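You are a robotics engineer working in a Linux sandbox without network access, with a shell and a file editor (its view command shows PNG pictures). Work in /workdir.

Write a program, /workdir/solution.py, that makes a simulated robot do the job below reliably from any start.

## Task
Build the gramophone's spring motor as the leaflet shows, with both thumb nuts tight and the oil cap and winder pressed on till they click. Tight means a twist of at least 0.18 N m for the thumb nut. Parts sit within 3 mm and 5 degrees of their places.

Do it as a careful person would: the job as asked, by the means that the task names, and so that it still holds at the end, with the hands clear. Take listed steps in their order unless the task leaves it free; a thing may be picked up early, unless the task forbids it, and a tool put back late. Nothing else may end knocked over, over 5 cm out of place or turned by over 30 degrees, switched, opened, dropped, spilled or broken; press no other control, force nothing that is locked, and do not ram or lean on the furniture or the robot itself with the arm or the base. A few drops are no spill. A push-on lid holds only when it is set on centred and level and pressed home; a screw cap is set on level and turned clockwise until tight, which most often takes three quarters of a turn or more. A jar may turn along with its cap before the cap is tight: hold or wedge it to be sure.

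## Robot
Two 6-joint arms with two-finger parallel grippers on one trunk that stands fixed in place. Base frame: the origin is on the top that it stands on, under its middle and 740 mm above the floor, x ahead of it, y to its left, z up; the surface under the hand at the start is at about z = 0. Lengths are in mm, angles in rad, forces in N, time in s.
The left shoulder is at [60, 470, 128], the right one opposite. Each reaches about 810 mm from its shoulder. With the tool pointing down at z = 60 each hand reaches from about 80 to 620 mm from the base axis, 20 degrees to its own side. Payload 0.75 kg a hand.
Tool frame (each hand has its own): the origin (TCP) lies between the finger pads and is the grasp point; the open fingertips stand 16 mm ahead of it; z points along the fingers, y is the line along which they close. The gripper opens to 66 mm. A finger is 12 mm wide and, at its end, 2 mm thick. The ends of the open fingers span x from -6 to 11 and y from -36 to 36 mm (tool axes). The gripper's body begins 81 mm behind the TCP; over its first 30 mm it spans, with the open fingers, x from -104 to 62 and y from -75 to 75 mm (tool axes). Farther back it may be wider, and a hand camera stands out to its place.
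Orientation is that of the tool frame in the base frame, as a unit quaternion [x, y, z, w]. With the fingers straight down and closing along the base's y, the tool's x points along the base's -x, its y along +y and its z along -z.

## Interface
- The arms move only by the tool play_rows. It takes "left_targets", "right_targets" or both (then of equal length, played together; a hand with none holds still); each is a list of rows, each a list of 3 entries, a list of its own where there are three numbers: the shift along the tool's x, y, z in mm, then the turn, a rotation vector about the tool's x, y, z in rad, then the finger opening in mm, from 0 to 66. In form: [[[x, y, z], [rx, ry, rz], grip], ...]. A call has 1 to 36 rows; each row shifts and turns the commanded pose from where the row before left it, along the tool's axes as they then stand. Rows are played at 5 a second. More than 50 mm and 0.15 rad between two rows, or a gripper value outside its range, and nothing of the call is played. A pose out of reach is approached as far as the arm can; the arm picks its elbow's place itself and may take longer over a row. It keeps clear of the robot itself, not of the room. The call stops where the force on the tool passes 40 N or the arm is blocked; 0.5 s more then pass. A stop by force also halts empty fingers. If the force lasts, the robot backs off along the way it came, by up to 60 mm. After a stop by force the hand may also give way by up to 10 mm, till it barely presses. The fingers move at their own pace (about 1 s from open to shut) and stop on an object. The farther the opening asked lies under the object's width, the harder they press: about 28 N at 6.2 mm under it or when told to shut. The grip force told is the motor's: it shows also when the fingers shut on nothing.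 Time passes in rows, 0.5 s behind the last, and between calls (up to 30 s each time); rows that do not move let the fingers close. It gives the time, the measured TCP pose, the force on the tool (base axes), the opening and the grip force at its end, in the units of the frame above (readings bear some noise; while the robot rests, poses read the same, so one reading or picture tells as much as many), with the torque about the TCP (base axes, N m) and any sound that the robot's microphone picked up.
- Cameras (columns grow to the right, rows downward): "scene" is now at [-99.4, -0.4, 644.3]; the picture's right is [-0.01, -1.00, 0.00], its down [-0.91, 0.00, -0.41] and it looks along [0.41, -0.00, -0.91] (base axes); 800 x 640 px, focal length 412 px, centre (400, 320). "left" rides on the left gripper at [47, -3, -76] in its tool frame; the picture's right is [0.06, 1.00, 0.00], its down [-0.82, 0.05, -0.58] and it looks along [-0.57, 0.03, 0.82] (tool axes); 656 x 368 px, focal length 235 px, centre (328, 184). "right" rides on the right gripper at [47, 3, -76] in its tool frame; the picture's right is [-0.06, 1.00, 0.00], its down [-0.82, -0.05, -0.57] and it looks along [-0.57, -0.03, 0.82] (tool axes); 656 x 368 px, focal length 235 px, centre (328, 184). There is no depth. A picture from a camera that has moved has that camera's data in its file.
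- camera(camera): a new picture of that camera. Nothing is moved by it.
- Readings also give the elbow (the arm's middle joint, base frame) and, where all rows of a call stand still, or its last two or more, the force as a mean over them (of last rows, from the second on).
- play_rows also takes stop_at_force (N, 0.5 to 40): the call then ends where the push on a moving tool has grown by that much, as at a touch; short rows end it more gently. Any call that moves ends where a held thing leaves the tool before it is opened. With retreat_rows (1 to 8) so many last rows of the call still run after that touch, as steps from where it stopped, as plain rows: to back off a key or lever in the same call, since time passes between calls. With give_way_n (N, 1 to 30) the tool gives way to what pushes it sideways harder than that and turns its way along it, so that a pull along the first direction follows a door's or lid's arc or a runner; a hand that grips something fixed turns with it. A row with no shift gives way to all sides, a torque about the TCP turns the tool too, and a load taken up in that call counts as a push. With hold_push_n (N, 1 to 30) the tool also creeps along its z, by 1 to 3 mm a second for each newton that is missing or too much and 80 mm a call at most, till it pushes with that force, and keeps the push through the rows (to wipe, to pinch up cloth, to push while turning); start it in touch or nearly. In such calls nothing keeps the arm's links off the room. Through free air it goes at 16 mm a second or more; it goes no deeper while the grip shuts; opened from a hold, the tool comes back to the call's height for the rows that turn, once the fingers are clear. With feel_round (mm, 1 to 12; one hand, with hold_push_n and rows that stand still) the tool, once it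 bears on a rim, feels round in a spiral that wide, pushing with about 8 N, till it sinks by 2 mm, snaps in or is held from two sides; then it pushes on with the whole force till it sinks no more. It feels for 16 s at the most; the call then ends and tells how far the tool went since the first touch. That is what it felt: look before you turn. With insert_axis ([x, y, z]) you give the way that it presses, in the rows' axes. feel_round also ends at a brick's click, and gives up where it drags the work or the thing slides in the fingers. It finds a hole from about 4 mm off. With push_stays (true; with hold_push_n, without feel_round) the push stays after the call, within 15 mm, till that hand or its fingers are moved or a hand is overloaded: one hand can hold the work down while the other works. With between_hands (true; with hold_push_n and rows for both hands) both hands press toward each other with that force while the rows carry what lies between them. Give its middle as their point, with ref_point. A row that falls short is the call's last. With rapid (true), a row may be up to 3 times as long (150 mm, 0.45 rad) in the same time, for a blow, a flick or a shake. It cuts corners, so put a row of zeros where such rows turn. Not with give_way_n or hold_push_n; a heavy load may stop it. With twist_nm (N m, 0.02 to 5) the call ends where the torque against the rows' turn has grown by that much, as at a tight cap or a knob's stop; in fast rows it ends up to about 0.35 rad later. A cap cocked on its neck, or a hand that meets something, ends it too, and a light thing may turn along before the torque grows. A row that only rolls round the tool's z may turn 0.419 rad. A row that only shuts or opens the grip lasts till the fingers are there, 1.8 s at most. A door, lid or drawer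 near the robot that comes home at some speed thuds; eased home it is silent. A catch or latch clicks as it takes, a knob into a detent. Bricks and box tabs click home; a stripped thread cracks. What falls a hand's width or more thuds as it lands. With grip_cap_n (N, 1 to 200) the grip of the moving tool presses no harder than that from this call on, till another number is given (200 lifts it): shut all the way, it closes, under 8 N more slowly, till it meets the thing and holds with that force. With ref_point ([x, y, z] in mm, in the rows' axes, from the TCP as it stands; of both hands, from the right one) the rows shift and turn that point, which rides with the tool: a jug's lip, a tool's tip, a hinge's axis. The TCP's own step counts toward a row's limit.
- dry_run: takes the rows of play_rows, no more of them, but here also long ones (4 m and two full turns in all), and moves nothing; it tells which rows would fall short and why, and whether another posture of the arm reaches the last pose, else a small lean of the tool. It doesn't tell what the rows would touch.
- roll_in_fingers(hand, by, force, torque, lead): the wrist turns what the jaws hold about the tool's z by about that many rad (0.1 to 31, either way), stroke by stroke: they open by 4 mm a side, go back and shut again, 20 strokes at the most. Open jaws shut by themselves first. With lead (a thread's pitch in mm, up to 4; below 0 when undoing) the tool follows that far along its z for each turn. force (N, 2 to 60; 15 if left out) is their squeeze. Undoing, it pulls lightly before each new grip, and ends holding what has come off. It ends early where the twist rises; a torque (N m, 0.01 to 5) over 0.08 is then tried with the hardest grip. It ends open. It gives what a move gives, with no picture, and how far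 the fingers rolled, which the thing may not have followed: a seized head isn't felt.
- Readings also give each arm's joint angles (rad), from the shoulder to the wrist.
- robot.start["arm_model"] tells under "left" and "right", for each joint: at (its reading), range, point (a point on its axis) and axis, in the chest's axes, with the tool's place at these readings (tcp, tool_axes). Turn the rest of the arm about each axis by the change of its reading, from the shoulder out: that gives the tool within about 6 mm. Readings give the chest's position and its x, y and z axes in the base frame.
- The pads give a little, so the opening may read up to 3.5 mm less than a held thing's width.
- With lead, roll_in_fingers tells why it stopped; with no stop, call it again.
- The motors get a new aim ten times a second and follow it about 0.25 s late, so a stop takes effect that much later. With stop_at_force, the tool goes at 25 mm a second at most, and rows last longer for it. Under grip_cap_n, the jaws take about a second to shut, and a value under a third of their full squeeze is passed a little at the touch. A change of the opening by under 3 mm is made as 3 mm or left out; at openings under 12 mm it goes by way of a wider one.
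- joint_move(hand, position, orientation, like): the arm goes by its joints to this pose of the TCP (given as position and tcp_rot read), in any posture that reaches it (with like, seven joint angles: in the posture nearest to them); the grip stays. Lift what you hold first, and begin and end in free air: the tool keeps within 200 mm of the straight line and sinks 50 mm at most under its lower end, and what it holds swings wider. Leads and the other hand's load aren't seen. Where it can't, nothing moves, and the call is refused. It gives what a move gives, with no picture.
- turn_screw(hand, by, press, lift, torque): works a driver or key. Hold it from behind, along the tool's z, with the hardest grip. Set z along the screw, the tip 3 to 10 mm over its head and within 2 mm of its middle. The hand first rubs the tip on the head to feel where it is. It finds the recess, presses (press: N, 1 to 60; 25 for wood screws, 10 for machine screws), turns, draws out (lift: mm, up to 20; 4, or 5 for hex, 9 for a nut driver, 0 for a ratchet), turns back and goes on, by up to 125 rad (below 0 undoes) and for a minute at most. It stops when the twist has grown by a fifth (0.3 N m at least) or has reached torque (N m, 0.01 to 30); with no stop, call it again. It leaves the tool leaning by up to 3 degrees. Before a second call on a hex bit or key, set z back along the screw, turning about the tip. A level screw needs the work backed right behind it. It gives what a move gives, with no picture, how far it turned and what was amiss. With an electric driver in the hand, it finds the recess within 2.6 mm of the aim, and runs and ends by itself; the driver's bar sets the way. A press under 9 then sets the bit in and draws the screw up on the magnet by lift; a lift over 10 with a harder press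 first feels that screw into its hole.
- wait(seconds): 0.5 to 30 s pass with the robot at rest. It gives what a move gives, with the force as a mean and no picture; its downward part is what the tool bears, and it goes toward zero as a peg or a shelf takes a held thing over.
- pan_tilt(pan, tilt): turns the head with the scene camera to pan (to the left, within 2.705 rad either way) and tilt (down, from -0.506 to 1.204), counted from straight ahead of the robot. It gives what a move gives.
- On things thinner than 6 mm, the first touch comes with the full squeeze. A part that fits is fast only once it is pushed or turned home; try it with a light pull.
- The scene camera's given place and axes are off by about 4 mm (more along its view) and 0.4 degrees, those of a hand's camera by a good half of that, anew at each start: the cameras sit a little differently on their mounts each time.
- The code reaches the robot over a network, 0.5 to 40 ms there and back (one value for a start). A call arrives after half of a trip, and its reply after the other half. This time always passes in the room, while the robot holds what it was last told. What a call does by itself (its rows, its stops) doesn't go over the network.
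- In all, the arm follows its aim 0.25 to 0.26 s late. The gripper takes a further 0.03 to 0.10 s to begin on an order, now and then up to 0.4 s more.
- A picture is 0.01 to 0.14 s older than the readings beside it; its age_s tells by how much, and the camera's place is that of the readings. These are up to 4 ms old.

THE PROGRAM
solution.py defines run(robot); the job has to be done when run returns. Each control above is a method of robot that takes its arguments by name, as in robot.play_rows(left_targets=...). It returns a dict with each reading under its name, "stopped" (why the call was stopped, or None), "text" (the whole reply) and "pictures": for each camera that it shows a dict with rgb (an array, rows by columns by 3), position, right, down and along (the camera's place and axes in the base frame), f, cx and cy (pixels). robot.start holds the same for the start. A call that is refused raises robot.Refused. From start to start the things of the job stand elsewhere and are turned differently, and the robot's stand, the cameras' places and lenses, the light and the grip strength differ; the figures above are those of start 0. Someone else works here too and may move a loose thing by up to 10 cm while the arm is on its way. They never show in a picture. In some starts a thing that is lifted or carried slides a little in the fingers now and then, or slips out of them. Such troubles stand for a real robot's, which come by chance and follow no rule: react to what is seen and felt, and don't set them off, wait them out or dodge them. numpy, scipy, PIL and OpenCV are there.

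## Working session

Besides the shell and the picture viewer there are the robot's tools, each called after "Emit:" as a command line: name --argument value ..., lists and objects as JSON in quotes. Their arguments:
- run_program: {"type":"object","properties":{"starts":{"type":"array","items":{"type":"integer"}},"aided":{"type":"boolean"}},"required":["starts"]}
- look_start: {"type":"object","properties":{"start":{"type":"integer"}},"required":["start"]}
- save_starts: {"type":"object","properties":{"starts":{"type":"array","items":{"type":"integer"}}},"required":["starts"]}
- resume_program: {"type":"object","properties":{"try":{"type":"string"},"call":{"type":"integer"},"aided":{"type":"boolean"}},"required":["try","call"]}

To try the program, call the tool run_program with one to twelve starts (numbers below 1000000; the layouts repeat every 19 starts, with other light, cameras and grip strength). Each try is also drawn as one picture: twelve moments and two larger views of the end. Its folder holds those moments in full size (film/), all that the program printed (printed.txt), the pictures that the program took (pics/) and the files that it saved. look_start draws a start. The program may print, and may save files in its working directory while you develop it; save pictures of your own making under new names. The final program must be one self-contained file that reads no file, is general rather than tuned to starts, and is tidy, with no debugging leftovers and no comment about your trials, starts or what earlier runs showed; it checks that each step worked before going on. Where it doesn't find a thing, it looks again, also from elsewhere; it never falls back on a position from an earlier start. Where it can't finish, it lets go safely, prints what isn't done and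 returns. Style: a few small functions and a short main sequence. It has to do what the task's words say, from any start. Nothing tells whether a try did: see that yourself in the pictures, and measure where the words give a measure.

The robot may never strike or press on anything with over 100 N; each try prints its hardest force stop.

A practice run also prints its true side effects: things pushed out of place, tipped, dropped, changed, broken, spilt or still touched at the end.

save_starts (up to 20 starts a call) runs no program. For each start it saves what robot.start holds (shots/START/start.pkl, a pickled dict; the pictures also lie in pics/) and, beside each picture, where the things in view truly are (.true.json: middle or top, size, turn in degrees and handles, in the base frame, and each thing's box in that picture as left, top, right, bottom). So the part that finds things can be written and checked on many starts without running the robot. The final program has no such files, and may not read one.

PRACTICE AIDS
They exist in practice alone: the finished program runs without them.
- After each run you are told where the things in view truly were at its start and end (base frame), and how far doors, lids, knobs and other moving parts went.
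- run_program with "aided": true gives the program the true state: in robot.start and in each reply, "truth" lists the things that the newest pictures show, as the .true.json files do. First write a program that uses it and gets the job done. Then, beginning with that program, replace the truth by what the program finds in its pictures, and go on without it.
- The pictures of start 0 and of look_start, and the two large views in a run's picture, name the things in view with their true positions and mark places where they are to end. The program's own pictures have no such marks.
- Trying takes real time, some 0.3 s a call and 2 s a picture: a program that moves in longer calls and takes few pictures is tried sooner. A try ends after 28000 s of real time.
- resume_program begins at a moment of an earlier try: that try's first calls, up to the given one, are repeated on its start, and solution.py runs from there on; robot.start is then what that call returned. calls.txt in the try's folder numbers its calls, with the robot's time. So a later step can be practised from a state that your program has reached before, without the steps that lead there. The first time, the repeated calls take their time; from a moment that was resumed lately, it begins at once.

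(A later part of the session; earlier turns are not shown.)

```bash
cd /workdir; cat core.py
```

```text
import cv2
import numpy as np
from scipy.spatial.transform import Rotation

inv = np.linalg.inv
norm = np.linalg.norm
X, Y, Z = np.eye(3)
LOG, PICS = [], []  #dev
def note(*a):  #dev
    LOG.append(' '.join(str(np.round(x, 2)) if isinstance(x, (float, np.floating, np.ndarray)) else str(x) for x in a))  #dev


class Setback(Exception):
    """A step didn't go as planned."""


# ---------------------------------------------------------------- geometry

def pose(position=(0, 0, 0), turn=(0, 0, 0)):
    """A 4x4 pose from a position and a rotation vector."""
    T = np.eye(4)
    T[:3, :3] = cv2.Rodrigues(np.array(turn, float))[0]
    T[:3, 3] = position
    return T


def turn_of(T):
    return Rotation.from_matrix(T[:3, :3]).as_rotvec()


def twist(x):
    return pose(x[:3], x[3:])


def twist_of(T):
    return np.r_[T[:3, 3], turn_of(T)]


def gap(a, b):
    """Shift and turn, in world axes, that lead from pose a to pose b."""
    return np.r_[b[:3, 3] - a[:3, 3], turn_of(b @ inv(a))]


def moved(T, shift=(0, 0, 0), turn=(0, 0, 0)):
    """T shifted, and turned about its own origin, in world axes."""
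    out = pose(turn=turn) @ T
    out[:3, 3] = T[:3, 3] + shift
    return out


def between(a, b, step, turn_step=0.13):
    """Evenly spaced poses on the straight way from a to b, b included."""
    d = gap(a, b)
    n = int(np.ceil(max(norm(d[:3]) / step, norm(d[3:]) / turn_step, 1)))
    return [moved(a, d[:3] * i / n, d[3:] * i / n) for i in range(1, n + 1)]


def apply(T, points):
    return np.asarray(points) @ T[:3, :3].T + T[:3, 3]


def unit(v):
    return v / (norm(v, axis=-1, keepdims=True) + 1e-12)


def heading(v):
    return np.arctan2(v[1], v[0])


def wrap(angle):
    return (angle + np.pi) % (2 * np.pi) - np.pi


def minimise(misses, x, rounds=4):
    """Gauss-Newton steps that give little weight to stray misses."""
    for _ in range(rounds):
        r = misses(x)
        J = np.transpose([(misses(x + 1e-3 * e) - r) / 1e-3 for e in np.eye(len(x))])
        weight = 1 / np.sqrt(1 + (r / max(2, 2 * np.median(abs(r)))) ** 2)
        x = x - np.linalg.lstsq(J * weight[:, None], r * weight, rcond=None)[0]
    return x


def yaw_of(tool):
    """The heading along which a hand's camera looks."""
    return heading(tool[:3, 1]) - np.pi / 2


def at_height(T, z):
    return moved(T, Z * (z - T[2, 3]))


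def hand_down(position, yaw):
    """Tool pose with the fingers down and the camera looking along yaw."""
    return pose(position, Z * yaw) @ pose(turn=Y * np.pi)


# ---------------------------------------------------------------- outlines
# An outline is an array with a row for each edge point: position, tangent and polarity
# (+1 or -1: which side is the brighter; 0: either).

def line(a, b, polarity, spacing=2.0, span=(0.06, 0.94)):
    a, b = np.array(a, float), np.array(b, float)
    t = np.linspace(*span, max(3, int(norm(b - a) / spacing)))[:, None]
    return np.c_[a + (b - a) * t, np.tile([*unit(b - a), polarity], (len(t), 1))]


def circle(centre, radius, polarity):
    a = np.linspace(0, 2 * np.pi, int(np.clip(radius * 4, 20, 64)), endpoint=False)
    c, s = np.cos(a), np.sin(a)
    return np.c_[centre + radius * np.c_[c, s, 0 * a], -s, c, 0 * a, polarity + 0 * a]


def corners(x0, x1, y0, y1, z):
    return np.array([[x0, y0, z], [x1, y0, z], [x1, y1, z], [x0, y1, z]], float)


def sides(polygon):
    return zip(polygon, np.roll(polygon, -1, 0))


PLATE_TOP = 18.0
LABEL = corners(-51.2, -32.8, -50.4, 50.4, PLATE_TOP + 0.4)
FINGER = np.array([[18.95, 24.96, -36.55], [8.93, 0.25, 15.75], [-0.98, -0.07, 14.92], [-31.33, 8.44, -67.47]])


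def bed_outline(eye, rounding=3.0):
    """The dark plate's silhouette, with its rounded edges, and the bright label on it."""
    edges = [line(a, b, -1) for a, b in sides(LABEL)]
    for a, b in sides(corners(rounding - 55, 55 - rounding, rounding - 115, 115 - rounding, PLATE_TOP - rounding)):
        outward = unit((a + b) * [1, 1, 0])
        wall = Z * (10 - 2 * rounding) * ((eye - a) @ outward > rounding)
        tangent = unit(np.cross(b - a, eye - a + wall))
        shift = rounding * tangent * np.sign(tangent @ outward) - wall
        edges.append(line(a + shift, b + shift, 1, 3.0, (0.03, 0.97)))
    return np.vstack(edges)


def finger_points(opening):
    return [(FINGER + Y * opening / 2) * [1, side, 1] for side in (1, -1)]


def finger_outline(opening):
    spans = (0.3, 0.93), (0.25, 0.8), (0.05, 0.85)
    return np.vstack([line(f[i], f[i + 1], side, 2.0, spans[i])
                      for side, f in zip((1, -1), finger_points(opening)) for i in range(3)])


# ---------------------------------------------------------------- pictures

class View:
    """A picture, the pose of its camera, and which of its pixels are free to be used."""

    def __init__(self, picture, camera):
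        self.rgb, self.f, self.camera = picture["rgb"], picture["f"], camera
        self.centre = np.array([picture["cx"], picture["cy"]]) - 0.5
        self.smooth = cv2.GaussianBlur(self.rgb.astype(np.float32), (0, 0), 0.7)
        self.free = np.zeros(self.rgb.shape[:2], np.uint8)
        self.free[1:-1, 1:-1] = 1
        self.maps = None

    def pixels(self, points):
        p = apply(inv(self.camera), points)
        return p[..., :2] / np.maximum(p[..., 2:], 5) * self.f + self.centre

    def hide(self, polygon, margin=2):
        polygon = np.int32(np.clip(polygon, -3000, 3000).round())
        cv2.fillPoly(self.free, [polygon], 0)
        cv2.polylines(self.free, [polygon], True, 0, 2 * margin)

    def sample(self, image, at):
        at = at.astype(np.float32)
        return cv2.remap(image, at[..., 0], at[..., 1], cv2.INTER_LINEAR)

    def traced(self, T, outline):
        """Pixels and pixel normals of an outline at pose T."""
        at = self.pixels(apply(T, outline[:, :3]))
        along = unit(self.pixels(apply(T, outline[:, :3] + 0.1 * outline[:, 3:6])) - at)
        return at, along[:, ::-1] * [-1, 1]

    def contrast(self, at, normals, polarity):
        """Strength of the edge across each normal; nan where the picture isn't free."""
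        step = self.sample(self.smooth, at + normals) - self.sample(self.smooth, at - normals)
        strength = np.where(polarity == 0, norm(step, axis=-1) / 1.5, polarity * step[..., :2].mean(-1))
        free = self.sample(self.free.astype(np.float32), at) > 0.99
        return np.where(free, strength, np.nan)

    def edges(self, T, outline, reach):
        """The best edge within reach of each outline point: pixels, normals and weights."""
        at, normals = self.traced(T, outline)
        s = np.arange(-reach - 2, reach + 2.1, 0.5)
        strength = self.contrast(at[:, None] + normals[:, None] * s[:, None], normals[:, None], outline[:, 6:])
        padded = np.nan_to_num(strength)
        peak = (padded >= np.roll(padded, 1, 1)) & (padded >= np.roll(padded, -1, 1))
        rating = peak * np.sqrt(np.maximum(padded, 0)) * np.exp(-0.5 * (s / reach) ** 2)
        best = rating[:, 4:-4].argmax(1) + 4
        rows = np.arange(len(at))
        near = strength[rows[:, None], best[:, None] + np.arange(-2, 3)]
        usable = np.isfinite(near).all(1) & (rating[rows, best] > 0)
        near = np.nan_to_num(near)
        hump = np.maximum(near - 0.6 * near[:, 2:3], 0)
        offset = s[best] + hump @ np.arange(-1, 1.1, 0.5) / (hump.sum(1) + 1e-9)
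        weight = usable * np.clip((near[:, 2] - 4) / 16, 0, 1)
        return at + normals * offset[:, None], normals, weight, np.isfinite(strength[:, len(s) // 2])


def slide(view, T, outline, reach):
    """T, shifted across the line of sight to where the outline best meets the picture's edges."""
    points = outline(apply(inv(T), view.camera[:3, 3]))
    at, normals = view.traced(T, points)
    s = np.linspace(-reach, reach, 2 * int(reach / 1.5) + 1)
    shifts = np.stack(np.meshgrid(s, s), -1).reshape(-1, 2)
    strength = view.contrast(at[:, None] + shifts, normals[:, None], points[:, 6:])
    best = shifts[np.clip(np.nan_to_num(strength, nan=8), 0, 30).sum(0).argmax()]
    depth = np.median(apply(inv(view.camera) @ T, points[:, :3])[:, 2])
    return moved(T, view.camera[:3, :2] @ best * depth / view.f)


def fit(view, prior, outline, spread, reaches=(6, 4, 3, 2, 2), start=None):
    """Fits an outline to the picture. Gives its pose, the information gained and the share of it found."""
    stiffness = np.diag(1 / np.array(spread, float) ** 2)
    T = prior if start is None else start
    for reach in reaches:
        points = outline(apply(inv(T), view.camera[:3, 3]))
        targets, normals, weight, visible = view.edges(T, points, reach)
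        for softness in (0.6, 0.4, 0.25, 0.25):
            local = inv(view.camera) @ T
            p = apply(local, points[:, :3])
            p[:, 2] = np.maximum(p[:, 2], 5)
            miss = ((p[:, :2] / p[:, 2:] * view.f + view.centre - targets) * normals).sum(1)
            g = np.c_[normals, -(normals * p[:, :2]).sum(1) / p[:, 2]] * view.f / p[:, 2:] @ local[:3, :3]
            J = np.c_[g, np.cross(points[:, :3], g)]
            w = weight / (1 + (miss / (reach * softness * 1.5)) ** 2) ** 2 / (0.5 * reach) ** 2
            information = J.T @ (J * w[:, None])
            pull = J.T @ (w * miss) + stiffness @ twist_of(inv(prior) @ T)
            T = T @ twist(-np.linalg.solve(information + stiffness, pull))
    found = (weight * (abs(miss) < 1)).sum() / max(visible.sum(), 0.2 * len(points))
    return T, information, found


# ---------------------------------------------------------------- the arms

JOINTS = [0, 1, 3, 4, 5, 6]


def reading_pose(reply, side):
    return pose(reply[side + "_position"], Rotation.from_quat(reply[side + "_tcp_rot"]).as_rotvec())


def camera_pose(picture):
    T = pose(picture["position"])
    T[:3, :3] = Rotation.from_matrix(np.c_[picture["right"], picture["down"], picture["along"]]).as_matrix()
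    return T


class Arm:
    """One arm with its hand camera. Poses are true ones: the joints' zero errors are taken out."""

    def __init__(self, robot, side):
        self.robot, self.side = robot, side
        model, chest = robot.start["arm_model"][side], np.array(robot.start["chest position"])
        self.home = np.array(model["at"])[JOINTS]
        self.points = np.array(model["point"])[JOINTS] + chest
        self.axes = unit(np.array(model["axis"])[JOINTS])
        self.limits = np.array(model["range"])[JOINTS]
        self.tool = pose(model["tcp"] + chest, Rotation.from_matrix(np.transpose(model["tool_axes"])).as_rotvec())
        self.shoulder = self.points[1]
        self.sign = np.sign(self.shoulder[1])
        self.mount = inv(reading_pose(robot.start, side)) @ camera_pose(robot.start["pictures"][side])
        self.zero = np.zeros(6)
        self.read(robot.start)
        self.aim, self.grip = self.q + self.friction(self.q)[0], 66.0

    def chain(self, q):
        """Tool pose and Jacobian at true joint angles q."""
        T, axes, points = np.eye(4), [], []
        for axis, point, angle in zip(self.axes, self.points, q - self.home):
            axes.append(T[:3, :3] @ axis)
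            points.append(apply(T, point))
            turn = pose(turn=axis * angle)
            turn[:3, 3] = point - turn[:3, :3] @ point
            T = T @ turn
        T = T @ self.tool
        return T, np.vstack([np.cross(axes, T[:3, 3] - points).T, np.transpose(axes)])

    def solve(self, goal, q=None):
        """True joint angles for a pose, near q or else in the plainest posture; None if it is out of reach."""
        if q is None:
            outward = unit((apply(goal, -200 * Z) - self.shoulder) * [1, 1, 0])
            pitch = np.arctan2(goal[:3, 2] @ outward, -goal[2, 2])
            q = np.array([-heading(outward), 0.1, 1.6, 0, 1.44 - pitch, wrap(yaw_of(goal) - heading(outward))])
        for _ in range(25):
            T, J = self.chain(q)
            miss = gap(T, goal)
            if norm(miss * [1, 1, 1, 200, 200, 200]) < 0.01:
                inside = (q > self.limits[:, 0] + 0.05) & (q < self.limits[:, 1] - 0.05)
                return q if inside.all() else None
            change = np.linalg.lstsq(J, miss, rcond=None)[0]
            q = q + change / max(1, abs(change).max() / 0.3)
        return None

    def friction(self, q):
        """Middle and half width of the band within which a joint's aim can lie without moving it."""
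        load = norm((self.chain(q)[0][:3, 3] - self.shoulder)[:2]) / 490
        return np.array([[0, -19.5 * load, -4.5, 0, 0, 0], [3, 15.5 * load, 5, 4, 4, 4]]) / 1000

    def read(self, reply):
        q = np.array(reply[self.side + "_joint angles"])[JOINTS]
        T, J = self.chain(q)
        miss = reply[self.side + "_position"] - T[:3, 3]
        self.q = q + J[:3].T @ np.linalg.solve(J[:3] @ J[:3].T + 200 ** 2 * np.eye(3), miss)
        self.opening = reply[self.side + "_opening"]
        self.force = np.array(reply[self.side + "_contact_force"])
        self.reply = reply

    @property
    def pose(self):
        return self.chain(self.q + self.zero)[0]

    def aim_for(self, q, change):
        """The aim that brings the joints to true angles q when they get there by the given change."""
        middle, half = self.friction(q)
        return q - self.zero + middle + half * np.clip(change / 0.002, -1, 1)

    def sync(self, aim=None):
        """Gives the motors an absolute aim, by default the present pose, so that rows start from a known one."""
        self.aim = self.aim_for(self.q + self.zero, 0) if aim is None else aim
        T = self.chain(self.aim)[0]
        try:
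            self.read(self.robot.joint_move(
                hand=self.side, position=T[:3, 3].tolist(), like=np.insert(self.aim, 2, 0).tolist(),
                orientation=Rotation.from_matrix(T[:3, :3]).as_quat().tolist()))
        except self.robot.Refused as refusal:
            note('sync refused', refusal)  #dev
            self.aim = self.q

    def rows(self, aims, step, turn_step):
        poses = [self.chain(self.aim)[0]]
        for aim in aims:
            poses += between(poses[-1], self.chain(aim)[0], step, turn_step)
        steps = [inv(a) @ b for a, b in zip(poses, poses[1:])]
        return [[s[:3, 3].tolist(), turn_of(s).tolist(), self.grip] for s in steps]

    def call(self, rows, **options):
        self.read(self.robot.play_rows(**{self.side + "_targets": rows}, **options))
        return self.reply["stopped"]

    def play(self, aims, **options):
        """Plays joint aims, as the motors count them. Tells whether they ran to their end."""
        rows = self.rows(aims, 48, 0.145)
        for i in range(0, len(rows), 36):
            if self.call(rows[i:i + 36], **options):
                note('stopped', self.side, self.reply["stopped"])  #dev
                self.sync()
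                return False
        self.aim = aims[-1]
        return True

    def allows(self, path):
        """Whether the arm can follow a path of true joint angles without meeting the robot itself."""
        picks = np.unique(np.linspace(0, len(path) - 1, 30).round().astype(int))
        rows = self.rows([path[i] - self.zero for i in picks], 999, 9)
        return "short" not in self.robot.dry_run(**{self.side + "_targets": rows})["text"]

    def straight(self, q, goals, step=30):
        """The joints' path from q along straight lines through the goals; None if it leaves the reach."""
        path = [q]
        for goal in goals:
            for waypoint in between(self.chain(path[-1])[0], goal, step):
                path.append(self.solve(waypoint, path[-1]))
                if path[-1] is None:
                    return None
        return path

    def sweep(self, a, b):
        """The path on which all joints turn evenly from a to b."""
        speed = np.max([abs(self.chain(q)[1] @ (b - a)) / [30, 30, 30, 0.1, 0.1, 0.1] for q in (a, b)])
        return list(np.linspace(a, b, int(speed) + 2))

    def follow(self, path, **options):
        return self.play([self.aim_for(b, b - a) for a, b in zip(path, path[1:])], **options)

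    def move(self, *goals, step=30, **options):
        path = self.straight(self.q + self.zero, goals, step)
        if path is None:
            raise Setback("a pose is out of the arm's reach")
        return self.follow(path, **options)

    def settle(self, goal, point=(0, 0, 0), lateral=0.6, vertical=1.5, tries=12):
        """Brings a point of the tool to where the goal has it; small sideways misses are left to the light joints."""
        goal, extra = goal @ pose(point), np.zeros(6)
        for n in range(tries):
            T, J = self.chain(self.q + self.zero)
            J[:3] += np.cross(J[3:].T, T[:3, :3] @ point).T
            miss = gap(T @ pose(point), goal)
            coarse = abs(miss[2]) > vertical or norm(miss[3:]) > 0.02
            if not coarse and norm(miss[:2]) < lateral:
                break
            joints = [0, 1, 2, 3, 4, 5] if coarse else [0, 3, 4]
            weights = np.array([1, 1, coarse, 60, 60, 60])
            wanted = np.zeros(6)
            wanted[joints] = np.linalg.lstsq(J[:, joints] * weights[:, None], miss * weights, rcond=None)[0]
            wanted *= abs(wanted) * (norm(J[:3], axis=0) + 50) > (0.7 if coarse else 0.3)
            extra, before = np.where(extra * wanted > 0, extra, 0), self.q
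            self.play([self.aim_for(self.q + self.zero + wanted, wanted * 99) + extra])
            extra += (abs(self.q - before) < 0.4 * abs(wanted)) * np.sign(wanted) * 0.0015
        if n == tries - 1: note('settle gave up', miss[:3])  #dev

    def set_grip(self, opening):
        self.grip = float(np.clip(opening, 0, 66))
        self.play([self.aim])

    def look(self):
        reply = self.robot.camera(camera=self.side)
        view = self.view(reply["pictures"][self.side])
        PICS.append(dict(tag=str(LOG[-1:])[:60], side=self.side, rgb=view.rgb, camera=view.camera, tool=self.pose, q=self.q, opening=self.opening, truth=reply.get('truth'), free=view.free))  #dev
        return view

    def view(self, picture):
        tool = self.pose
        view = View(picture, tool @ self.mount)
        view.q, view.opening = self.q, self.opening
        for a, b, c, d in (view.pixels(apply(tool, f)) for f in finger_points(self.opening)):
            knuckle = a + (b - a) * 0.25
            edge = knuckle + (knuckle - view.centre) * [9, 0]
            view.hide(np.array([d, c, b, knuckle, edge, [edge[0], d[1] + 99]]))
        return view

    def find_fingers(self):
        """Corrects the camera's place on the hand by the fingers that it sees."""
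        view = View(self.robot.camera(camera=self.side)["pictures"][self.side], self.mount)
        T, _, found = fit(view, np.eye(4), lambda eye: finger_outline(self.opening),
                          [3, 3, 3, 0.003, 0.003, 0.003], (14, 10, 6, 4, 2, 2))
        if found > 0.5:
            self.mount = inv(T) @ self.mount
        return found
```

```bash
cd /workdir; cat parts.py
```

```text
from core import *

# ---------------------------------------------------------------- the parts
# A shape is a list of convex pieces, each a material and a cloud of points.

def ring(radius, z):
    return circle([0, 0, z], radius, 0)[:, :3]


def drum(material, radius, bottom, top, top_radius=None):
    return material, np.vstack([ring(radius, bottom), ring(top_radius or radius, top)])


def block(material, half_x, half_y, bottom, top):
    return material, np.vstack([corners(-half_x, half_x, -half_y, half_y, z) for z in (bottom, top)])


def face(material, radius, z):
    return material, ring(radius, z)


def bore(height, radius=3.4):
    return [face("hole", radius, -0.01), face("hole", radius, height + 0.02)]


def placed(piece, position, turn=(0, 0, 0)):
    return piece[0], apply(pose(position, turn), piece[1])


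def ball(position, radius):
    return "steel", position + radius * np.vstack([ring(np.cos(a), np.sin(a)) for a in np.linspace(-1.3, 1.3, 7)])


POSTS = np.array([[0, 90.5, 90], [0, 45.3, 85], [0, 9, 68], [0, -23.3, 95], [0, -53.5, 79], [0, -90.5, 90]])

SHAPES = {
    "fibre wheel": [drum("mirror", 5.5, 0, 5), drum("red", 22, 5, 11), drum("mirror", 5.5, 11, 25),
                    drum("mirror", 8.6, 25, 38), face("steel", 8.4, 38.01), *bore(38, 3.1)],
    "spring barrel": [drum("dark", 23.7, 0, 19), drum("brass", 27, 19, 25), *bore(25, 3.1)],
    "ratchet": [drum("dark", 10.5, 0, 15), face("dark", 10.4, 15.01), *bore(15, 3.1)],
    "brass wheel": [drum("mirror", 6, 0, 17), drum("mirror", 8.6, 17, 27), drum("brass", 22, 27, 32),
                    drum("brass", 7.5, 32, 40.5), *bore(40.5)],
    "governor": [drum("mirror", 6.7, 0, 13), drum("mirror", 4.8, 13, 31), drum("brass", 8.5, 31, 40.5), *bore(40.5),
                 *[ball([11.5 * np.cos(a), 11.5 * np.sin(a), 22], 4.5) for a in np.radians([90, 210, 330])]],
    "pillar": [drum("mirror", 9, 0, 42), face("steel", 8.8, 42.01), *bore(42)],
    "rubber cushion": [drum("red", 10, 0, 9), *bore(9)],
    "thumb nut": [drum("brass", 13, 0, 13), *bore(13, 3.1)],
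    "turntable hub": [drum("mirror", 15, 0, 9), drum("steel", 15, 9, 11.5, 7.5), drum("mirror", 7.5, 11.5, 17, 6.5), *bore(17)],
    "oil cap": [drum("cream", 8, 0, 14), drum("white", 8, 14, 17, 5.5), face("hole", 3.1, -0.01)],
    "winder": [drum("brass", 9, 0, 19), face("hole", 3.2, -0.01),
               block("brass", 13, 2, 19, 34),
               *[placed(drum("brass", 10, -2, 2), [x, 0, 29], X * np.pi / 2) for x in (-13.5, 13.5)]],
    "motor bridge": [block("green", 105, 14, 0, 9), *[placed(face("hole", 3.7, 9.02), [y, 0, 0]) for y in POSTS[:, 1]]],
    "motor bed": [block("dark", 55, 115, 8, PLATE_TOP), ("brass", LABEL)],
}
HEIGHTS = {name: max(points[:, 2].max() for _, points in shape) for name, shape in SHAPES.items()}

# How each part may lie when it doesn't stand: the tilt of its axis in degrees.
TILTS = {"governor": [90], "brass wheel": [61], "winder": [108]}


# The headings to try for standing parts that aren't round.
UPRIGHT_YAWS = {"governor": (0, 0.7, 1.4), "winder": np.arange(0, 3, 0.52), "motor bridge": np.arange(0, 6.2, 0.131),
                "motor bed": (-0.3, 0, 0.3)}


def upright(T):
    return T[2, 2] > 0.95


def cloud(name):
    return np.vstack([points for _, points in SHAPES[name]])


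def middle(name, T):
    return apply(T, Z * HEIGHTS[name] / 2)


def resting(name, spot, tilt, yaw):
    """The pose of a part that rests on the table or a ledge with its middle over a spot."""
    T = pose(turn=Z * yaw) @ pose(turn=X * np.radians(tilt))
    T[:3, 3] = spot - np.r_[middle(name, T)[:2], apply(T, cloud(name))[:, 2].min() if tilt else 0]
    return T


# ---------------------------------------------------------------- finding parts

# Ranges of log brightness, redness and blueness against the table top, and how telling each material is.
MATERIALS = {
    "table": ([-0.5, -0.05, -0.10], [0.2, 0.05, 0.06], 0),
    "wood": ([-1.3, 0.14, -0.90], [0.2, 0.32, -0.12], 0),
    "brass": ([-2.0, -0.02, -9.00], [0.5, 0.19, -0.22], 1),
    "red": ([-9.0, 0.33, -9.00], [0.0, 9.00, 9.00], 1),
    "green": ([-9.0, -9.00, -9.00], [0.0, -0.25, 9.00], 1),
    "dark": ([-9.0, -0.40, -0.20], [-0.9, 0.20, 9.00], 1),
    "hole": ([-9.0, -9.00, -9.00], [-1.1, 9.00, 9.00], 0.7),
    "steel": ([-1.7, -0.30, 0.08], [9.0, 0.15, 9.00], 1),
    "mirror": ([-1.8, -0.20, -0.50], [-0.33, 0.50, 9.00], 0.5),
    "white": ([0.13, -0.08, -0.02], [9.0, 0.04, 0.11], 1),
    "cream": ([-0.5, -0.10, 0.04], [0.4, 0.04, 0.16], 0.3),
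}


def ground(view, pixels, z=0):
    """Where the rays of pixels meet the level z."""
    rays = np.concatenate([(pixels - view.centre) / view.f, np.ones_like(pixels[..., :1])], -1) @ view.camera[:3, :3].T
    return view.camera[:3, 3] + rays * (z - view.camera[2, 3]) / np.minimum(rays[..., 2:], -1e-3)


def edge_field(layers):
    """Cosine and sine of twice the edges' angle, and the edges' strength."""
    gx, gy = (np.array([cv2.Sobel(layer, -1, *d, scale=1 / 8) for layer in layers]) for d in ((1, 0), (0, 1)))
    power = (gx ** 2 + gy ** 2).sum(0) + 1e-9
    return (gx ** 2 - gy ** 2).sum(0) / power, (2 * gx * gy).sum(0) / power, np.sqrt(power)


def evidence(view):
    """For each pixel, how much it looks like each material, and the edge that runs through it."""
    logs = np.log(view.smooth + 8)
    tones = logs @ np.float32([[1 / 3, 1, 0], [1 / 3, -1, -1], [1 / 3, 0, 1]])
    spots = ground(view, np.indices(view.free.shape)[::-1].transpose(1, 2, 0).astype(float))
    samples = tones[(view.free > 0) & (abs(spots[..., 0] - 170) < 230) & (abs(spots[..., 1]) < 600)][::13]
    if len(samples) > 100:
        table = np.median(samples[samples[:, 0] >= np.median(samples[:, 0])], 0)
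        for _ in range(5):
            table = np.average(samples, 0, 1e-9 + np.exp(-0.5 * (((samples - table) / [0.2, 0.05, 0.08]) ** 2).sum(1)))
        tones = tones - np.float32(table)
    tones = tones @ np.float32([[1, 0.1, -0.27], [0, 1, 0], [0, 0, 1]])

    def likeness(low, high, _):
        inside = np.minimum(tones - np.float32(low), np.float32(high) - tones) / np.float32([0.25, 0.05, 0.07])
        return np.clip(inside + 0.5, 0, 1).prod(-1) * view.free

    plain = likeness(*MATERIALS["table"])
    shade = cv2.blur(tones * plain[..., None], (61, 61)) / (cv2.blur(plain, (61, 61))[..., None] + 0.05)
    tones = tones - shade
    maps = {name: likeness(*ranges) for name, ranges in MATERIALS.items()}
    cosine, sine, strength = edge_field(logs.transpose(2, 0, 1))
    weight = strength / (strength + 0.08) * view.free
    return dict(maps, cosine=cosine * weight, sine=sine * weight)


def draw(view, shape, T, margin, fine=3):
    """How much of each pixel of a window every piece covers, and the window's corner."""
    pixels = [view.pixels(apply(T, points)) for _, points in shape]
    corner = np.floor(np.vstack(pixels).min(0)).astype(int) - margin
    size = np.minimum(np.ceil(np.vstack(pixels).max(0)).astype(int) + margin + 1 - corner, 700)
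    level = apply(inv(T), view.camera[:3, 3])[2]
    labels = np.zeros(size[::-1] * fine, np.uint8)
    for i in np.argsort([-abs(points[:, 2].mean() - level) for _, points in shape]):
        hull = cv2.convexHull(np.int32(((pixels[i] - corner + 0.5) * fine - 0.5) * 8))
        cv2.fillConvexPoly(labels, hull, int(i) + 1, shift=3)
    return [cv2.resize(np.float32(labels == i), size, interpolation=cv2.INTER_AREA) for i in range(len(shape) + 1)], corner


def window(image, corner, size):
    return cv2.warpAffine(image, np.float32([[1, 0, -corner[0]], [0, 1, -corner[1]]]), tuple(size), flags=cv2.INTER_NEAREST)


def templates(view, name, T, scale):
    """What a part at pose T adds to each map of evidence, and the corner of the window for it."""
    band = int(np.ceil(1 + 2.5 * scale))
    layers, corner = draw(view, SHAPES[name], T, band + 1)
    cosine, sine, strength = edge_field([cv2.GaussianBlur(layer, (0, 0), 0.7) for layer in layers])
    out, total = {}, 1e-9
    for material in {m for m, _ in SHAPES[name]}:
        inside = sum(layer for layer, (m, _) in zip(layers[1:], SHAPES[name]) if m == material)
        around = cv2.dilate(inside, cv2.getStructuringElement(cv2.MORPH_ELLIPSE, (2 * band + 1,) * 2)) - inside
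        weight = MATERIALS[material][2] * inside.sum() ** 0.4
        out[material] = weight * (inside / (inside.sum() + 1e-6) - around / (around.sum() + 1e-6))
        total += weight
    out = {material: 0.5 * template / total for material, template in out.items()}
    strength *= 0.7 / strength.sum()
    return dict(out, cosine=cosine * strength, sine=sine * strength), corner


def match(view, name, T, reach):
    """Shifts a part level, by up to reach mm, to where it best explains the picture. Gives its score and pose."""
    if view.maps is None:
        view.maps = evidence(view)
    centre = middle(name, T)
    depth = apply(inv(view.camera), centre)[2]
    if depth < 40 or norm(view.pixels(centre) - view.centre) > 500:
        return 0.0, T
    expected, corner = templates(view, name, T, view.f / depth)
    r = int(np.ceil(reach * view.f / depth))
    scores = sum(cv2.matchTemplate(window(view.maps[key], corner - r, np.array(template.shape[::-1]) + 2 * r),
                                   np.float32(template), cv2.TM_CCORR) for key, template in expected.items())
    _, score, _, peak = cv2.minMaxLoc(cv2.resize(scores, None, fx=5, fy=5, interpolation=cv2.INTER_CUBIC))
    return score, moved(T, ground(view, view.pixels(centre) + (np.array(peak) - 2) / 5 - r, centre[2]) - centre)


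def turned(name, T, angle):
    centre = pose(middle(name, T))
    return centre @ pose(turn=Z * angle) @ inv(centre) @ T


def best(matches):
    return max(matches, key=lambda m: m[0])


def refine(view, name, T):
    """A finer match that also turns the part about the upright, where that makes a difference."""
    score, T = match(view, name, T, 3)
    if name in UPRIGHT_YAWS or not upright(T):
        for angle in 0.2 / 2 ** np.arange(7 if name in ("motor bridge", "motor bed") else 4):
            score, T = best([(score, T)] + [match(view, name, turned(name, T, a), 2) for a in (angle, -angle)])
    return score, T


def locate(view, name, spot, reach, levels=(0,)):
    """The best score and pose that a part gets, standing or lying, near a spot of the picture."""
    rests = [(0, yaw) for yaw in UPRIGHT_YAWS.get(name, [0])]
    rests += [(tilt, yaw) for tilt in TILTS.get(name, ()) for yaw in np.arange(0, 6.2, 0.52)]
    found = []
    for level in levels:
        under = ground(view, view.pixels(spot), level + HEIGHTS[name] / 2) - Z * HEIGHTS[name] / 2
        _, T = best(match(view, name, resting(name, under, *rest), reach) for rest in rests)
        found.append(refine(view, name, T))
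    return best(found)


def silhouette(view, name, T):
    return cv2.convexHull(np.int32(np.clip(view.pixels(apply(T, cloud(name))), -3000, 3000)))


def spots_of_note(view, skip):
    """Points on the table where something stands out from it, with the materials seen there."""
    scale = view.f / view.camera[2, 3]
    blurred = {m: cv2.GaussianBlur(view.maps[m], (0, 0), 3 * scale) for m in ("brass", "red", "dark", "steel", "white")}
    strength = np.max(list(blurred.values()), 0) * (skip == 0)
    for _ in range(150):
        _, peak, _, pixel = cv2.minMaxLoc(strength)
        if peak < 0.22:
            break
        cv2.circle(strength, pixel, int(17 * scale), 0, -1)
        yield ground(view, np.array(pixel, float), 15), {m for m, image in blurred.items() if image[pixel[::-1]] > 0.1}
```

```bash
cd /workdir; cat calib.py; cat room.py
```

```text
from core import *

def sight_bed(view, bed, reach):
    """The bed as one picture shows it: its pose before the camera, how well that is known, and the share found."""
    spread = np.array([30, 30, 15, 0.08, 0.08, 0.1]) * max(reach, 6) / 40
    starts = [slide(view, moved(bed, turn=Z * yaw), bed_outline, reach) for yaw in (0, -0.06, 0.06)] if reach > 20 else [
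        slide(view, bed, bed_outline, reach)] if reach else [bed]
    reaches = (12, 8, 6, 4, 3, 2, 2) if reach else (4, 3, 2, 2)
    T, information, found = max((fit(view, bed, bed_outline, spread, reaches, s) for s in starts), key=lambda f: f[2])
    noise = np.diag([0.3, 0.3, 0.3, 0.002, 0.002, 0.002]) ** 2
    weight = np.linalg.cholesky(inv(inv(information + 1e-6 * np.eye(6)) + noise)).T
    return inv(view.camera) @ T, weight * (found > 0.55), found

class Calibration:
    SPREAD = np.r_[6, 6, 0.02, np.tile([0.015, 0.015, 0.015, 0.04, 0.04, 0.05, 0.6, 0.6, 0.8, 0.004, 0.004, 0.004], 2)]

    def __init__(self, arms, bed):
        self.arms, self.guess, self.bed = arms, bed, bed
        self.mounts = [arm.mount for arm in arms]
        self.views, self.sights, self.x = [], [], np.zeros(len(self.SPREAD))

    def unpack(self, x):
        x = x * self.SPREAD
        errors = {arm: (e[:6], mount @ twist(e[6:])) for arm, mount, e in zip(self.arms, self.mounts, x[3:].reshape(2, -1))}
        return moved(self.guess, [x[0], x[1], 0], Z * x[2]), errors

    def misses(self, x):
        bed, errors = self.unpack(x)
        return np.concatenate([x] + [
            weight @ twist_of(inv(arm.chain(view.q + errors[arm][0])[0] @ errors[arm][1] @ seen) @ bed)
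            for (arm, view), (seen, weight, _) in zip(self.views, self.sights)])

    def solve(self, rounds):
        self.x = minimise(self.misses, self.x, rounds)
        self.bed, errors = self.unpack(self.x)
        for arm in self.arms:
            arm.zero, arm.mount = errors[arm]

    def add(self, arm, reach):
        view = arm.look()
        self.views.append((arm, view))
        self.sights.append(sight_bed(view, self.bed, reach))
        self.solve(2)

    def polish(self):
        for arm, view in self.views:
            view.camera = arm.chain(view.q + arm.zero)[0] @ arm.mount
        self.sights = [sight_bed(view, self.bed, 0) for _, view in self.views]
        self.solve(3)

def calibrate(arms, bed):
    c = Calibration(arms, bed)
    for arm in arms:
        s = arm.sign
        shots = [(0, 60, 190, 0, 0), (-30, 50, 170, -0.7, 0), (0, 75, 150, -1.57, 0), (30, 60, 150, -2.4, 0), (0, 20, 130, -1.57, 0), (-20, 200, 90, -1.3, 0), (0, 170, 120, -1.57, 0.5)]
        for n, (x, y, z, yaw, pitch) in enumerate(shots):
            arm.move(hand_down(c.bed[:3, 3] + [x, s * y + max(0, -s * c.bed[1, 3]) * s * 0.6, z], s * yaw) @ pose(turn=-Y * pitch))
            c.add(arm, 40 if n < 2 else 15)
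        arm.move(hand_down([300, s * 330, 190], -s * 0.8))
    c.polish(); c.polish()
    return c
from parts import *

# ---------------------------------------------------------------- the table top

CELL = 3.0
GRID = np.stack(np.meshgrid(np.arange(-150, 760, CELL), np.arange(-660, 660, CELL), [0], indexing="ij"), -1)[:, :, 0]
SMALL_PARTS = [name for name in SHAPES if not name.startswith("motor")]


def cells(points):
    return np.clip(np.int32((points[..., :2] - GRID[0, 0, :2]) / CELL + 0.5), 0, np.array(GRID.shape[:2]) - 1)


def disc(radius):
    return cv2.getStructuringElement(cv2.MORPH_ELLIPSE, (2 * int(radius) + 1,) * 2)


def footprint(points):
    mask = np.zeros(GRID.shape[:2], np.uint8)
    return cv2.fillConvexPoly(mask, cv2.convexHull(cells(points)[:, ::-1].copy()), 1)


def from_above(view, image, z=0):
    return view.sample(np.float32(image), view.pixels(GRID + Z * z))


def fixtures(view, arms):
    """Heights of the leaflet, which leans back from the table's far side, and of the robot's own feet."""
    paper = from_above(view, view.maps["steel"] + view.maps["white"] + view.maps["cream"]) > 0.5
    paper = cv2.morphologyEx(np.uint8(paper & (GRID[..., 0] > 300)), cv2.MORPH_CLOSE, disc(1))
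    _, labels, stats, _ = cv2.connectedComponentsWithStats(cv2.morphologyEx(paper, cv2.MORPH_OPEN, disc(3)))
    big = 1 + np.flatnonzero(stats[1:, cv2.CC_STAT_AREA] * CELL ** 2 > 8000)
    heights = np.zeros(GRID.shape[:2], np.float32)
    if len(big):
        heights += np.minimum(2.1 * CELL * footprint(GRID[np.isin(labels, big)]).cumsum(0), 280)
    feet = [(np.zeros(3), 48, 50), (np.zeros(3), 36, 120)]
    feet += [(arm.shoulder, radius, height) for arm in arms for radius, height in ((106, 22), (70, 120))]
    for centre, radius, height in feet:
        heights = np.maximum(heights, np.float32(height) * (norm((GRID - centre)[..., :2], axis=-1) < radius))
    return heights


def inventory(view, fixed, bed, mounted, names):
    """What may be lying about: for each spot, the scores and poses of the parts that it could be, the best first."""
    view.maps = evidence(view)
    pixels = np.indices(view.free.shape)[::-1].transpose(1, 2, 0).astype(float)
    spots = ground(view, pixels)
    skip = (cv2.dilate(fixed, disc(1))[tuple(cells(spots).T)].T > 0) | (spots[..., 0] < -70) | (spots[..., 0] > 560)
    skip = np.uint8(skip | (abs(spots[..., 1]) > 520) | (norm(spots - view.camera[:3, 3], axis=-1) > 2.2 * view.camera[2, 3]))
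    for name, T in mounted:
        cv2.fillConvexPoly(skip, silhouette(view, name, T), 1)
    plate = cv2.fillConvexPoly(np.zeros_like(skip), silhouette(view, "motor bed", bed), 1)
    skip |= cv2.dilate(plate, disc(2)) & (view.maps["dark"] > 0.1)
    sightings = []
    for spot, materials in spots_of_note(view, skip):
        kinds = [name for name in names if materials & {m for m, _ in SHAPES[name]}]
        ranked = sorted(((*locate(view, name, spot, 20), name) for name in kinds), key=lambda m: -m[0])
        if ranked and ranked[0][0] > 0.25:
            sightings.append(ranked)
    kept = []
    for ranked in sorted(sightings, key=lambda r: -r[0][0]):
        centre = middle(ranked[0][2], ranked[0][1])
        if all(norm((middle(name, T) - centre)[:2]) > 5 + norm(cloud(name)[:, :2], axis=1).max() for (_, T, name), *_ in kept):
            kept.append(ranked)
    return kept
```

```bash
cd /workdir; cat exp10.py; cat solution.py; cat a22.py; cat data.py; cat show.py; cat a18.py; ls runs; python3 -c "
import json
d=json.load(open('shots/0/pics/000_scene.true.json')) if False else None
" ; ls shots/0 shots/0/pics
```

```text
import sys,pickle,time; sys.path.insert(0,'/workdir')
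from calib import *
np.set_printoptions(precision=1, suppress=True, linewidth=200)
POSTS=dict(zip(range(1,7),zip([90.5,45.5,9,-23.5,-53.5,-90.5],[90,85,68,95,79,90])))
# name, post, seat, tips above bottom, grip dia
JOB=[('fibre wheel',4,18,26,18),('spring barrel',2,18,15,55),('ratchet',2,43,4,22),('brass wheel',3,18,24,45),('governor',5,18,31,17),('pillar',1,18,28,18),('pillar',6,18,28,18)]
def run(robot):
    arms=[Arm(robot,s) for s in('left','right')];pics=[]
    truth=list({(t['name'],tuple(t['centre'])):t for t in robot.start['truth']}.values())
    for a in arms:
        a.sync();a.move(hand_down([300,a.sign*330,200],-a.sign*.8));a.find_fingers()
    c=calibrate(arms,pose([200,0,0]))
    print('bed',twist_of(c.bed)*[1,1,1,57,57,57],[round(s[2],2) for s in c.sights],[np.degrees(a.zero) for a in arms],c.x[9:15],c.x[21:])
    def snap(a,tag):
        v=a.look();pics.append(dict(tag=tag,side=a.side,rgb=v.rgb,camera=v.camera,tool=a.pose,opening=a.opening,truth=a.truth,free=v.free,bed=c.bed))
    try:
      for name,post,seat,tips,dia in JOB:
        py,top=POSTS[post]
        t=min([t for t in truth if t['name']==name],key=lambda t:-t['centre'][1]*py);truth.remove(t)
        a=arms[int(t['centre'][1]<0)]
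        if t['tilt'] or a.sign*py<-60: print(name,'skipped');continue
        p=np.array(t['centre']);p[2]=t['foot_top_z'][0]
        yaw=heading(p-a.shoulder)*.5-a.sign*.78
        H=pose([3.5,0,16+tips])@pose(turn=Y*np.pi)   # part in tool
        G=hand_down(p,yaw)@pose([-3.5,0,-16-tips])
        a.grip=min(66,dia+24)
        up=G.copy();up[2,3]=160
        a.move(up,moved(G,Z*45));snap(a,name+' above')
        a.move(G,step=12);e,n=a.settle(G,lateral=1.2);snap(a,name+' at')
        H=inv(a.pose)@pose(p)
        H[1,3]=0
        a.set_grip(0);print(name,a.side,'grasp err',e[:3],n,'open',a.opening,'F',a.reply[a.side+'_finger_force'])
        up=moved(G,Z*(112-p[2]));a.move(up);snap(a,name+' lifted')
        P=apply(c.bed,[0,py,top]);b=H[:3,3]
        def at(z): return hand_down([P[0],P[1],z],-a.sign*np.pi/2)@pose(-b)
        a.move(at(112),at(top+14));snap(a,name+' hover')
        a.move(at(top+4),step=5);e,n=a.settle(at(top+4),b);snap(a,name+' near')
        z=lambda:(apply(a.pose,b)-P)
        print('  near',z(),n,'force',a.force)
        J=a.chain(a.q+a.zero)[1];m,h=a.friction(a.q)
        aim=a.aim.copy();aim[1]=a.q[1]+m[1]+h[1]
        a.play([aim+np.eye(6)[1]*d/-J[2,1] for d in(4,8,12)]);print('  down',z(),a.force);snap(a,name+' down')
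        if z()[2]>-4.5:
            r=robot.play_rows(**{a.side+'_targets':[[[0,0,0],[0,0,0],0]]*2},hold_push_n=4,feel_round=5);a.read(r)
            print('  feel',z(),a.force,r['stopped'],r['text'][:420]);snap(a,name+' felt');a.sync();print('  sync',z())
        if z()[2]<-4.5:
            q=z()
            a.move(at(seat+1),step=8);print('  seat',z()+[0,0,top-seat],a.force,a.reply['stopped']);snap(a,name+' seat')
            a.set_grip(min(66,dia+14));a.move(moved(a.pose,Z*(135-a.pose[2,3])),step=15);snap(a,name+' left')
        else:
            a.move(at(112),up,G);a.set_grip(min(66,dia+14));a.move(up)
        a.move(hand_down([300,a.sign*330,190],-a.sign*.8))
    finally:
        pickle.dump(dict(pics=pics,log=Arm.log),open('log.pkl','wb'))
import sys,pickle,time; sys.path.insert(0,'/workdir')
from calib import *
np.set_printoptions(precision=1, suppress=True, linewidth=200)
def run(robot):
    arms=[Arm(robot,s) for s in('left','right')];out=[]
    for a in arms: a.sync();a.move(hand_down([300,a.sign*330,200],-a.sign*.8))
    def dry(a,*goals):
        T=a.chain(a.aim)[0];rows=[]
        for G in goals:
            s=inv(T)@G;rows.append([s[:3,3].tolist(),turn_of(s).tolist(),40.]);T=G
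        return robot.dry_run(**{a.side+'_targets':rows})
    L,R=arms
    r=dry(L,hand_down([120,0,150],-1.57),hand_down([120,0,20],-1.57));print(r)
    f=open('dry.txt','w')
    for a,p in((L,(75,25)),(L,(100,0)),(L,(35,80)),(R,(85,-350)),(R,(130,-355)),(R,(-7,-260))):
        for yaw in (0,-1.57,1.57,-2.8):
            yaw*=a.sign
            r=dry(a,hand_down([200,a.sign*200,160],yaw/2),hand_down([*p,160],yaw),hand_down([*p,19],yaw));print(a.side,p,yaw,r['text'],file=f)
    L.move(hand_down([130,120,110],-2.3)@pose(turn=-Y*.5));L.look()
    L.move(hand_down([200,120,110],-2.7)@pose(turn=-Y*.5));L.look()
    L.move(hand_down([200,250,130],-1.2),hand_down([200,250,130],1.)@pose(turn=-Y*.5));L.look()
    L.move(hand_down([250,250,200],-1.2))
    y=heading(np.array([230,-80,0])-L.shoulder)
    L.move(hand_down([230,-80,230],y)@pose(turn=-Y*1.75),step=40);print(L.q,L.reply['stopped'],twist_of(L.pose));L.look()
    robot.camera(camera='scene')
    for yaw in (y+1.57,y-1.57):
        r=dry(R,hand_down([230,-200,320],yaw),hand_down([230,-80,320],yaw),hand_down([230,-80,262],yaw));print('handover',yaw,r['text'],file=f)
    R.move(hand_down([230,-200,320],y+1.57),hand_down([230,-80,320],y+1.57));R.look();robot.camera(camera='scene')
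    R.move(hand_down([230,-80,275],y+1.57));R.look();L.look();robot.camera(camera='scene');print(R.reply['stopped'],twist_of(R.pose))
from data import *
from room import *
import time,types
def job(a):
    s,v,ts=a;t0=time.time()
    v.maps=evidence(v);arms=[types.SimpleNamespace(shoulder=np.array([60,y,128.])) for y in(470,-470)]
    sc,bed=locate(v,'motor bed',np.array([200.,0,9]),200);sc,bed=refine(v,'motor bed',match(v,'motor bed',bed,15)[1])
    fixed=fixtures(v,arms)
    green=from_above(v,cv2.GaussianBlur(v.maps['green'],(0,0),3),31)*(fixed==0)
    spot=np.median(GRID[green>.5],0)+Z*31
    sb,B=locate(v,'motor bridge',spot,30,(22,))
    I=inventory(v,fixed,bed,[('motor bridge',B)],SMALL_PARTS)
    im=v.rgb[...,::-1].copy();out=[];used=set();errs=[]
    for t in ts:
        if t['name']=='motor bridge': out.append(f"bridge {sb:.2f} {np.degrees(wrap(heading(B[:,0])-np.radians(t['yaw']))):.1f} y{t['yaw']}");continue
        d=[norm((middle(r[0][2],r[0][1])-t['centre'])[:2]) for r in I];i=int(np.argmin(d))
        if d[i]>25: out.append('MISS '+t['name']);continue
        used.add(i);errs.append((middle(I[i][0][2],I[i][0][1])-t['centre'])[:2])
        if I[i][0][2]!=t['name'] or upright(I[i][0][1])!=(t['tilt']==0): out.append(f"WRONG {t['name']}:"+str([(x[2][:6],round(x[0],2)) for x in I[i][:3]]))
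    fp=[(r[0][2][:6],round(r[0][0],2),*middle(r[0][2],r[0][1])[:2].astype(int).tolist()) for i,r in enumerate(I) if i not in used]
    for r in I: cv2.polylines(im,[silhouette(v,r[0][2],r[0][1])],True,(255,0,0))
    top=from_above(v,v.rgb[...,::-1]).astype('u1');top[(fixed>0)&(cv2.erode(fixed,disc(1))==0)]=(0,0,255)
    return f"{s} bed {sc:.2f} {twist_of(bed)[[0,1]].round()} {np.degrees(heading(bed[:,0])):.1f} err {np.median(errs,0).round()} {out} FP{len(fp)} {fp[:4]} {time.time()-t0:.0f}s",top[::-1,::-1]
from multiprocessing import Pool
cv2.setNumThreads(1)
O=Pool(2).map(job,list(scene_views()))
for o in O: print(o[0])
tile([o[1] for o in O[:12]],4)
from a18 import *
def truth(s): return [t for t in json.load(open(f'shots/{s}/pics/000_scene.true.json'))['things'] if t['name'] in SHAPES]
def scene_views():
    for s in range(19):
        p=pickle.load(open(f'shots/{s}/start.pkl','rb'))['pictures']['scene'];yield s,View(p,camera_pose(p)),truth(s)
def hand_views():
    for s,S in zip((0,1,10),pickle.load(open('w/bedviews.pkl','rb'))):
        for o in S:
            v=View(dict(rgb=o['rgb'],f=235.3,cx=328,cy=184),pose([200,0,0])@inv(o['pred']));v.free=o['free'];yield s,v,truth(s)
    for p in pickle.load(open('runs/011_start0/log.pkl','rb'))['pics']:
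        v=View(dict(rgb=p['rgb'],f=235.3,cx=328,cy=184),p['camera']);v.free=p['free'];yield 0,v,[p['truth']]
import pickle,sys,cv2,numpy as np
def tile(ims,cols,out='w/m.png'):
    ims=list(ims)
    while len(ims)%cols: ims.append(ims[0]*0)
    cv2.imwrite(out,np.vstack([np.hstack(ims[i:i+cols]) for i in range(0,len(ims),cols)]))
def crop(rgb,tag='',box=(208,40,448,260),k=1.5):
    im=cv2.resize(np.ascontiguousarray(rgb[box[1]:box[3],box[0]:box[2],::-1]),None,fx=k,fy=k,interpolation=cv2.INTER_CUBIC)
    cv2.putText(im,tag,(3,12),0,.45,(0,255,255),1);return im
if __name__=='__main__':
    P=pickle.load(open(sys.argv[1]+'/log.pkl','rb'))['pics']
    tile([crop(p['rgb'],p['tag']) for p in P if any(p['tag'].endswith(t) for t in sys.argv[3:])],int(sys.argv[2]))
# align models at truth by edges only; gather colour samples
from parts import *
from show import *
import json,glob
def rest(t):
    n=t['name'];h={'fibre wheel':38,'spring barrel':25,'ratchet':15,'brass wheel':40.5,'governor':40.5,'pillar':42,'rubber cushion':9,'thumb nut':13,'turntable hub':17,'oil cap':17,'winder':39,'motor bridge':9}[n]
    yaw=np.radians(t['yaw'])+(np.pi/2 if n=='motor bridge' else 0)
    return pose(t['centre'],Z*yaw)@pose(turn=X*np.radians(t['tilt']))@pose([0,0,-h/2])
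def ematch(v,shape,T,reach):
    if not hasattr(v,'E'):
        c,s,m=edge_field(np.log(v.smooth+15).transpose(2,0,1));m=np.sqrt(m)+1e-6
        v.E=[x/(m*(m+.08))*v.free for x in(c,s)]
    for r in (reach,2):
        L,corner=draw(v,shape,T,3);c,s,m=edge_field([cv2.GaussianBlur(l,(0,0),.7) for l in L]);m=np.sqrt(m)+1e-6
        size=np.array(m.shape[::-1])+2*r
        S=sum(cv2.matchTemplate(window(np.float32(e),corner-r,size),t/m,cv2.TM_CCORR) for e,t in zip(v.E,(c,s)))/m.sum()
        S2=cv2.resize(S,None,fx=5,fy=5,interpolation=cv2.INTER_CUBIC);d=(np.array(cv2.minMaxLoc(S2)[3])-2)/5-r
        p=apply(T,np.vstack([x[1] for x in shape]).mean(0));T=moved(T,ground(v,v.pixels(p)+d,p[2])-p)
    return T,S2.max()
def overlay(v,shape,T,tag,size=70,k=None):
    p=apply(T,np.vstack([x[1] for x in shape]).mean(0));c=v.pixels(p);d=apply(inv(v.camera),p)[2];k=k or 250/(size*v.f/d)
    M=np.float32([[k,0,125-k*c[0]],[0,k,125-k*c[1]]]);im=cv2.warpAffine(v.rgb[...,::-1].copy(),M,(250,250),flags=cv2.INTER_CUBIC)
    w=View(dict(rgb=im,f=v.f*k,cx=0,cy=0),v.camera);w.centre=(v.centre-c)*k+125
    L,corner=draw(w,shape,T,2,1);lab=window(np.float32(np.argmax(L,0)),-corner,(250,250))
    e=((lab!=np.roll(lab,1,0))|(lab!=np.roll(lab,1,1)))&((np.indices((250,250)).sum(0)//2)%2==0);im[e]=(255,255,0)
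    cv2.putText(im,tag,(3,12),0,.45,(0,0,255),1);return im
if __name__=='__main__':
    P=pickle.load(open('runs/011_start0/log.pkl','rb'))['pics'];ims=[]
    for p in P:
        v=View(dict(rgb=p['rgb'],f=235.3,cx=328,cy=184),p['camera']);v.free=p['free'];t=p['truth'];T0=rest(t)
        T,q=max((ematch(v,SHAPES[t['name']],T0@pose(turn=Z*a),14) for a in ((0,np.pi) if 'bridge' in t['name'] else (0,))),key=lambda x:x[1])
        print(p['tag'],(T-T0)[:3,3].round(1),round(q,2));ims.append(overlay(v,SHAPES[t['name']],T,p['tag'],70 if 'bridge' not in p['tag'] else 200))
    tile(ims,7)
002_start13
003_start17
004_start1
005_start0
005_start16
006_start17
006_start3
007_start0
007_start1
007_start10
007_start2
007_start4
007_start6
008_start0
008_start1
008_start10
009_start10
010_start0
011_start0
012_start0
shots/0:
pics
start.pkl

shots/0/pics:
000_left.json
000_left.png
000_left.true.json
000_right.json
000_right.png
000_right.true.json
000_scene.json
000_scene.png
000_scene.true.json
```

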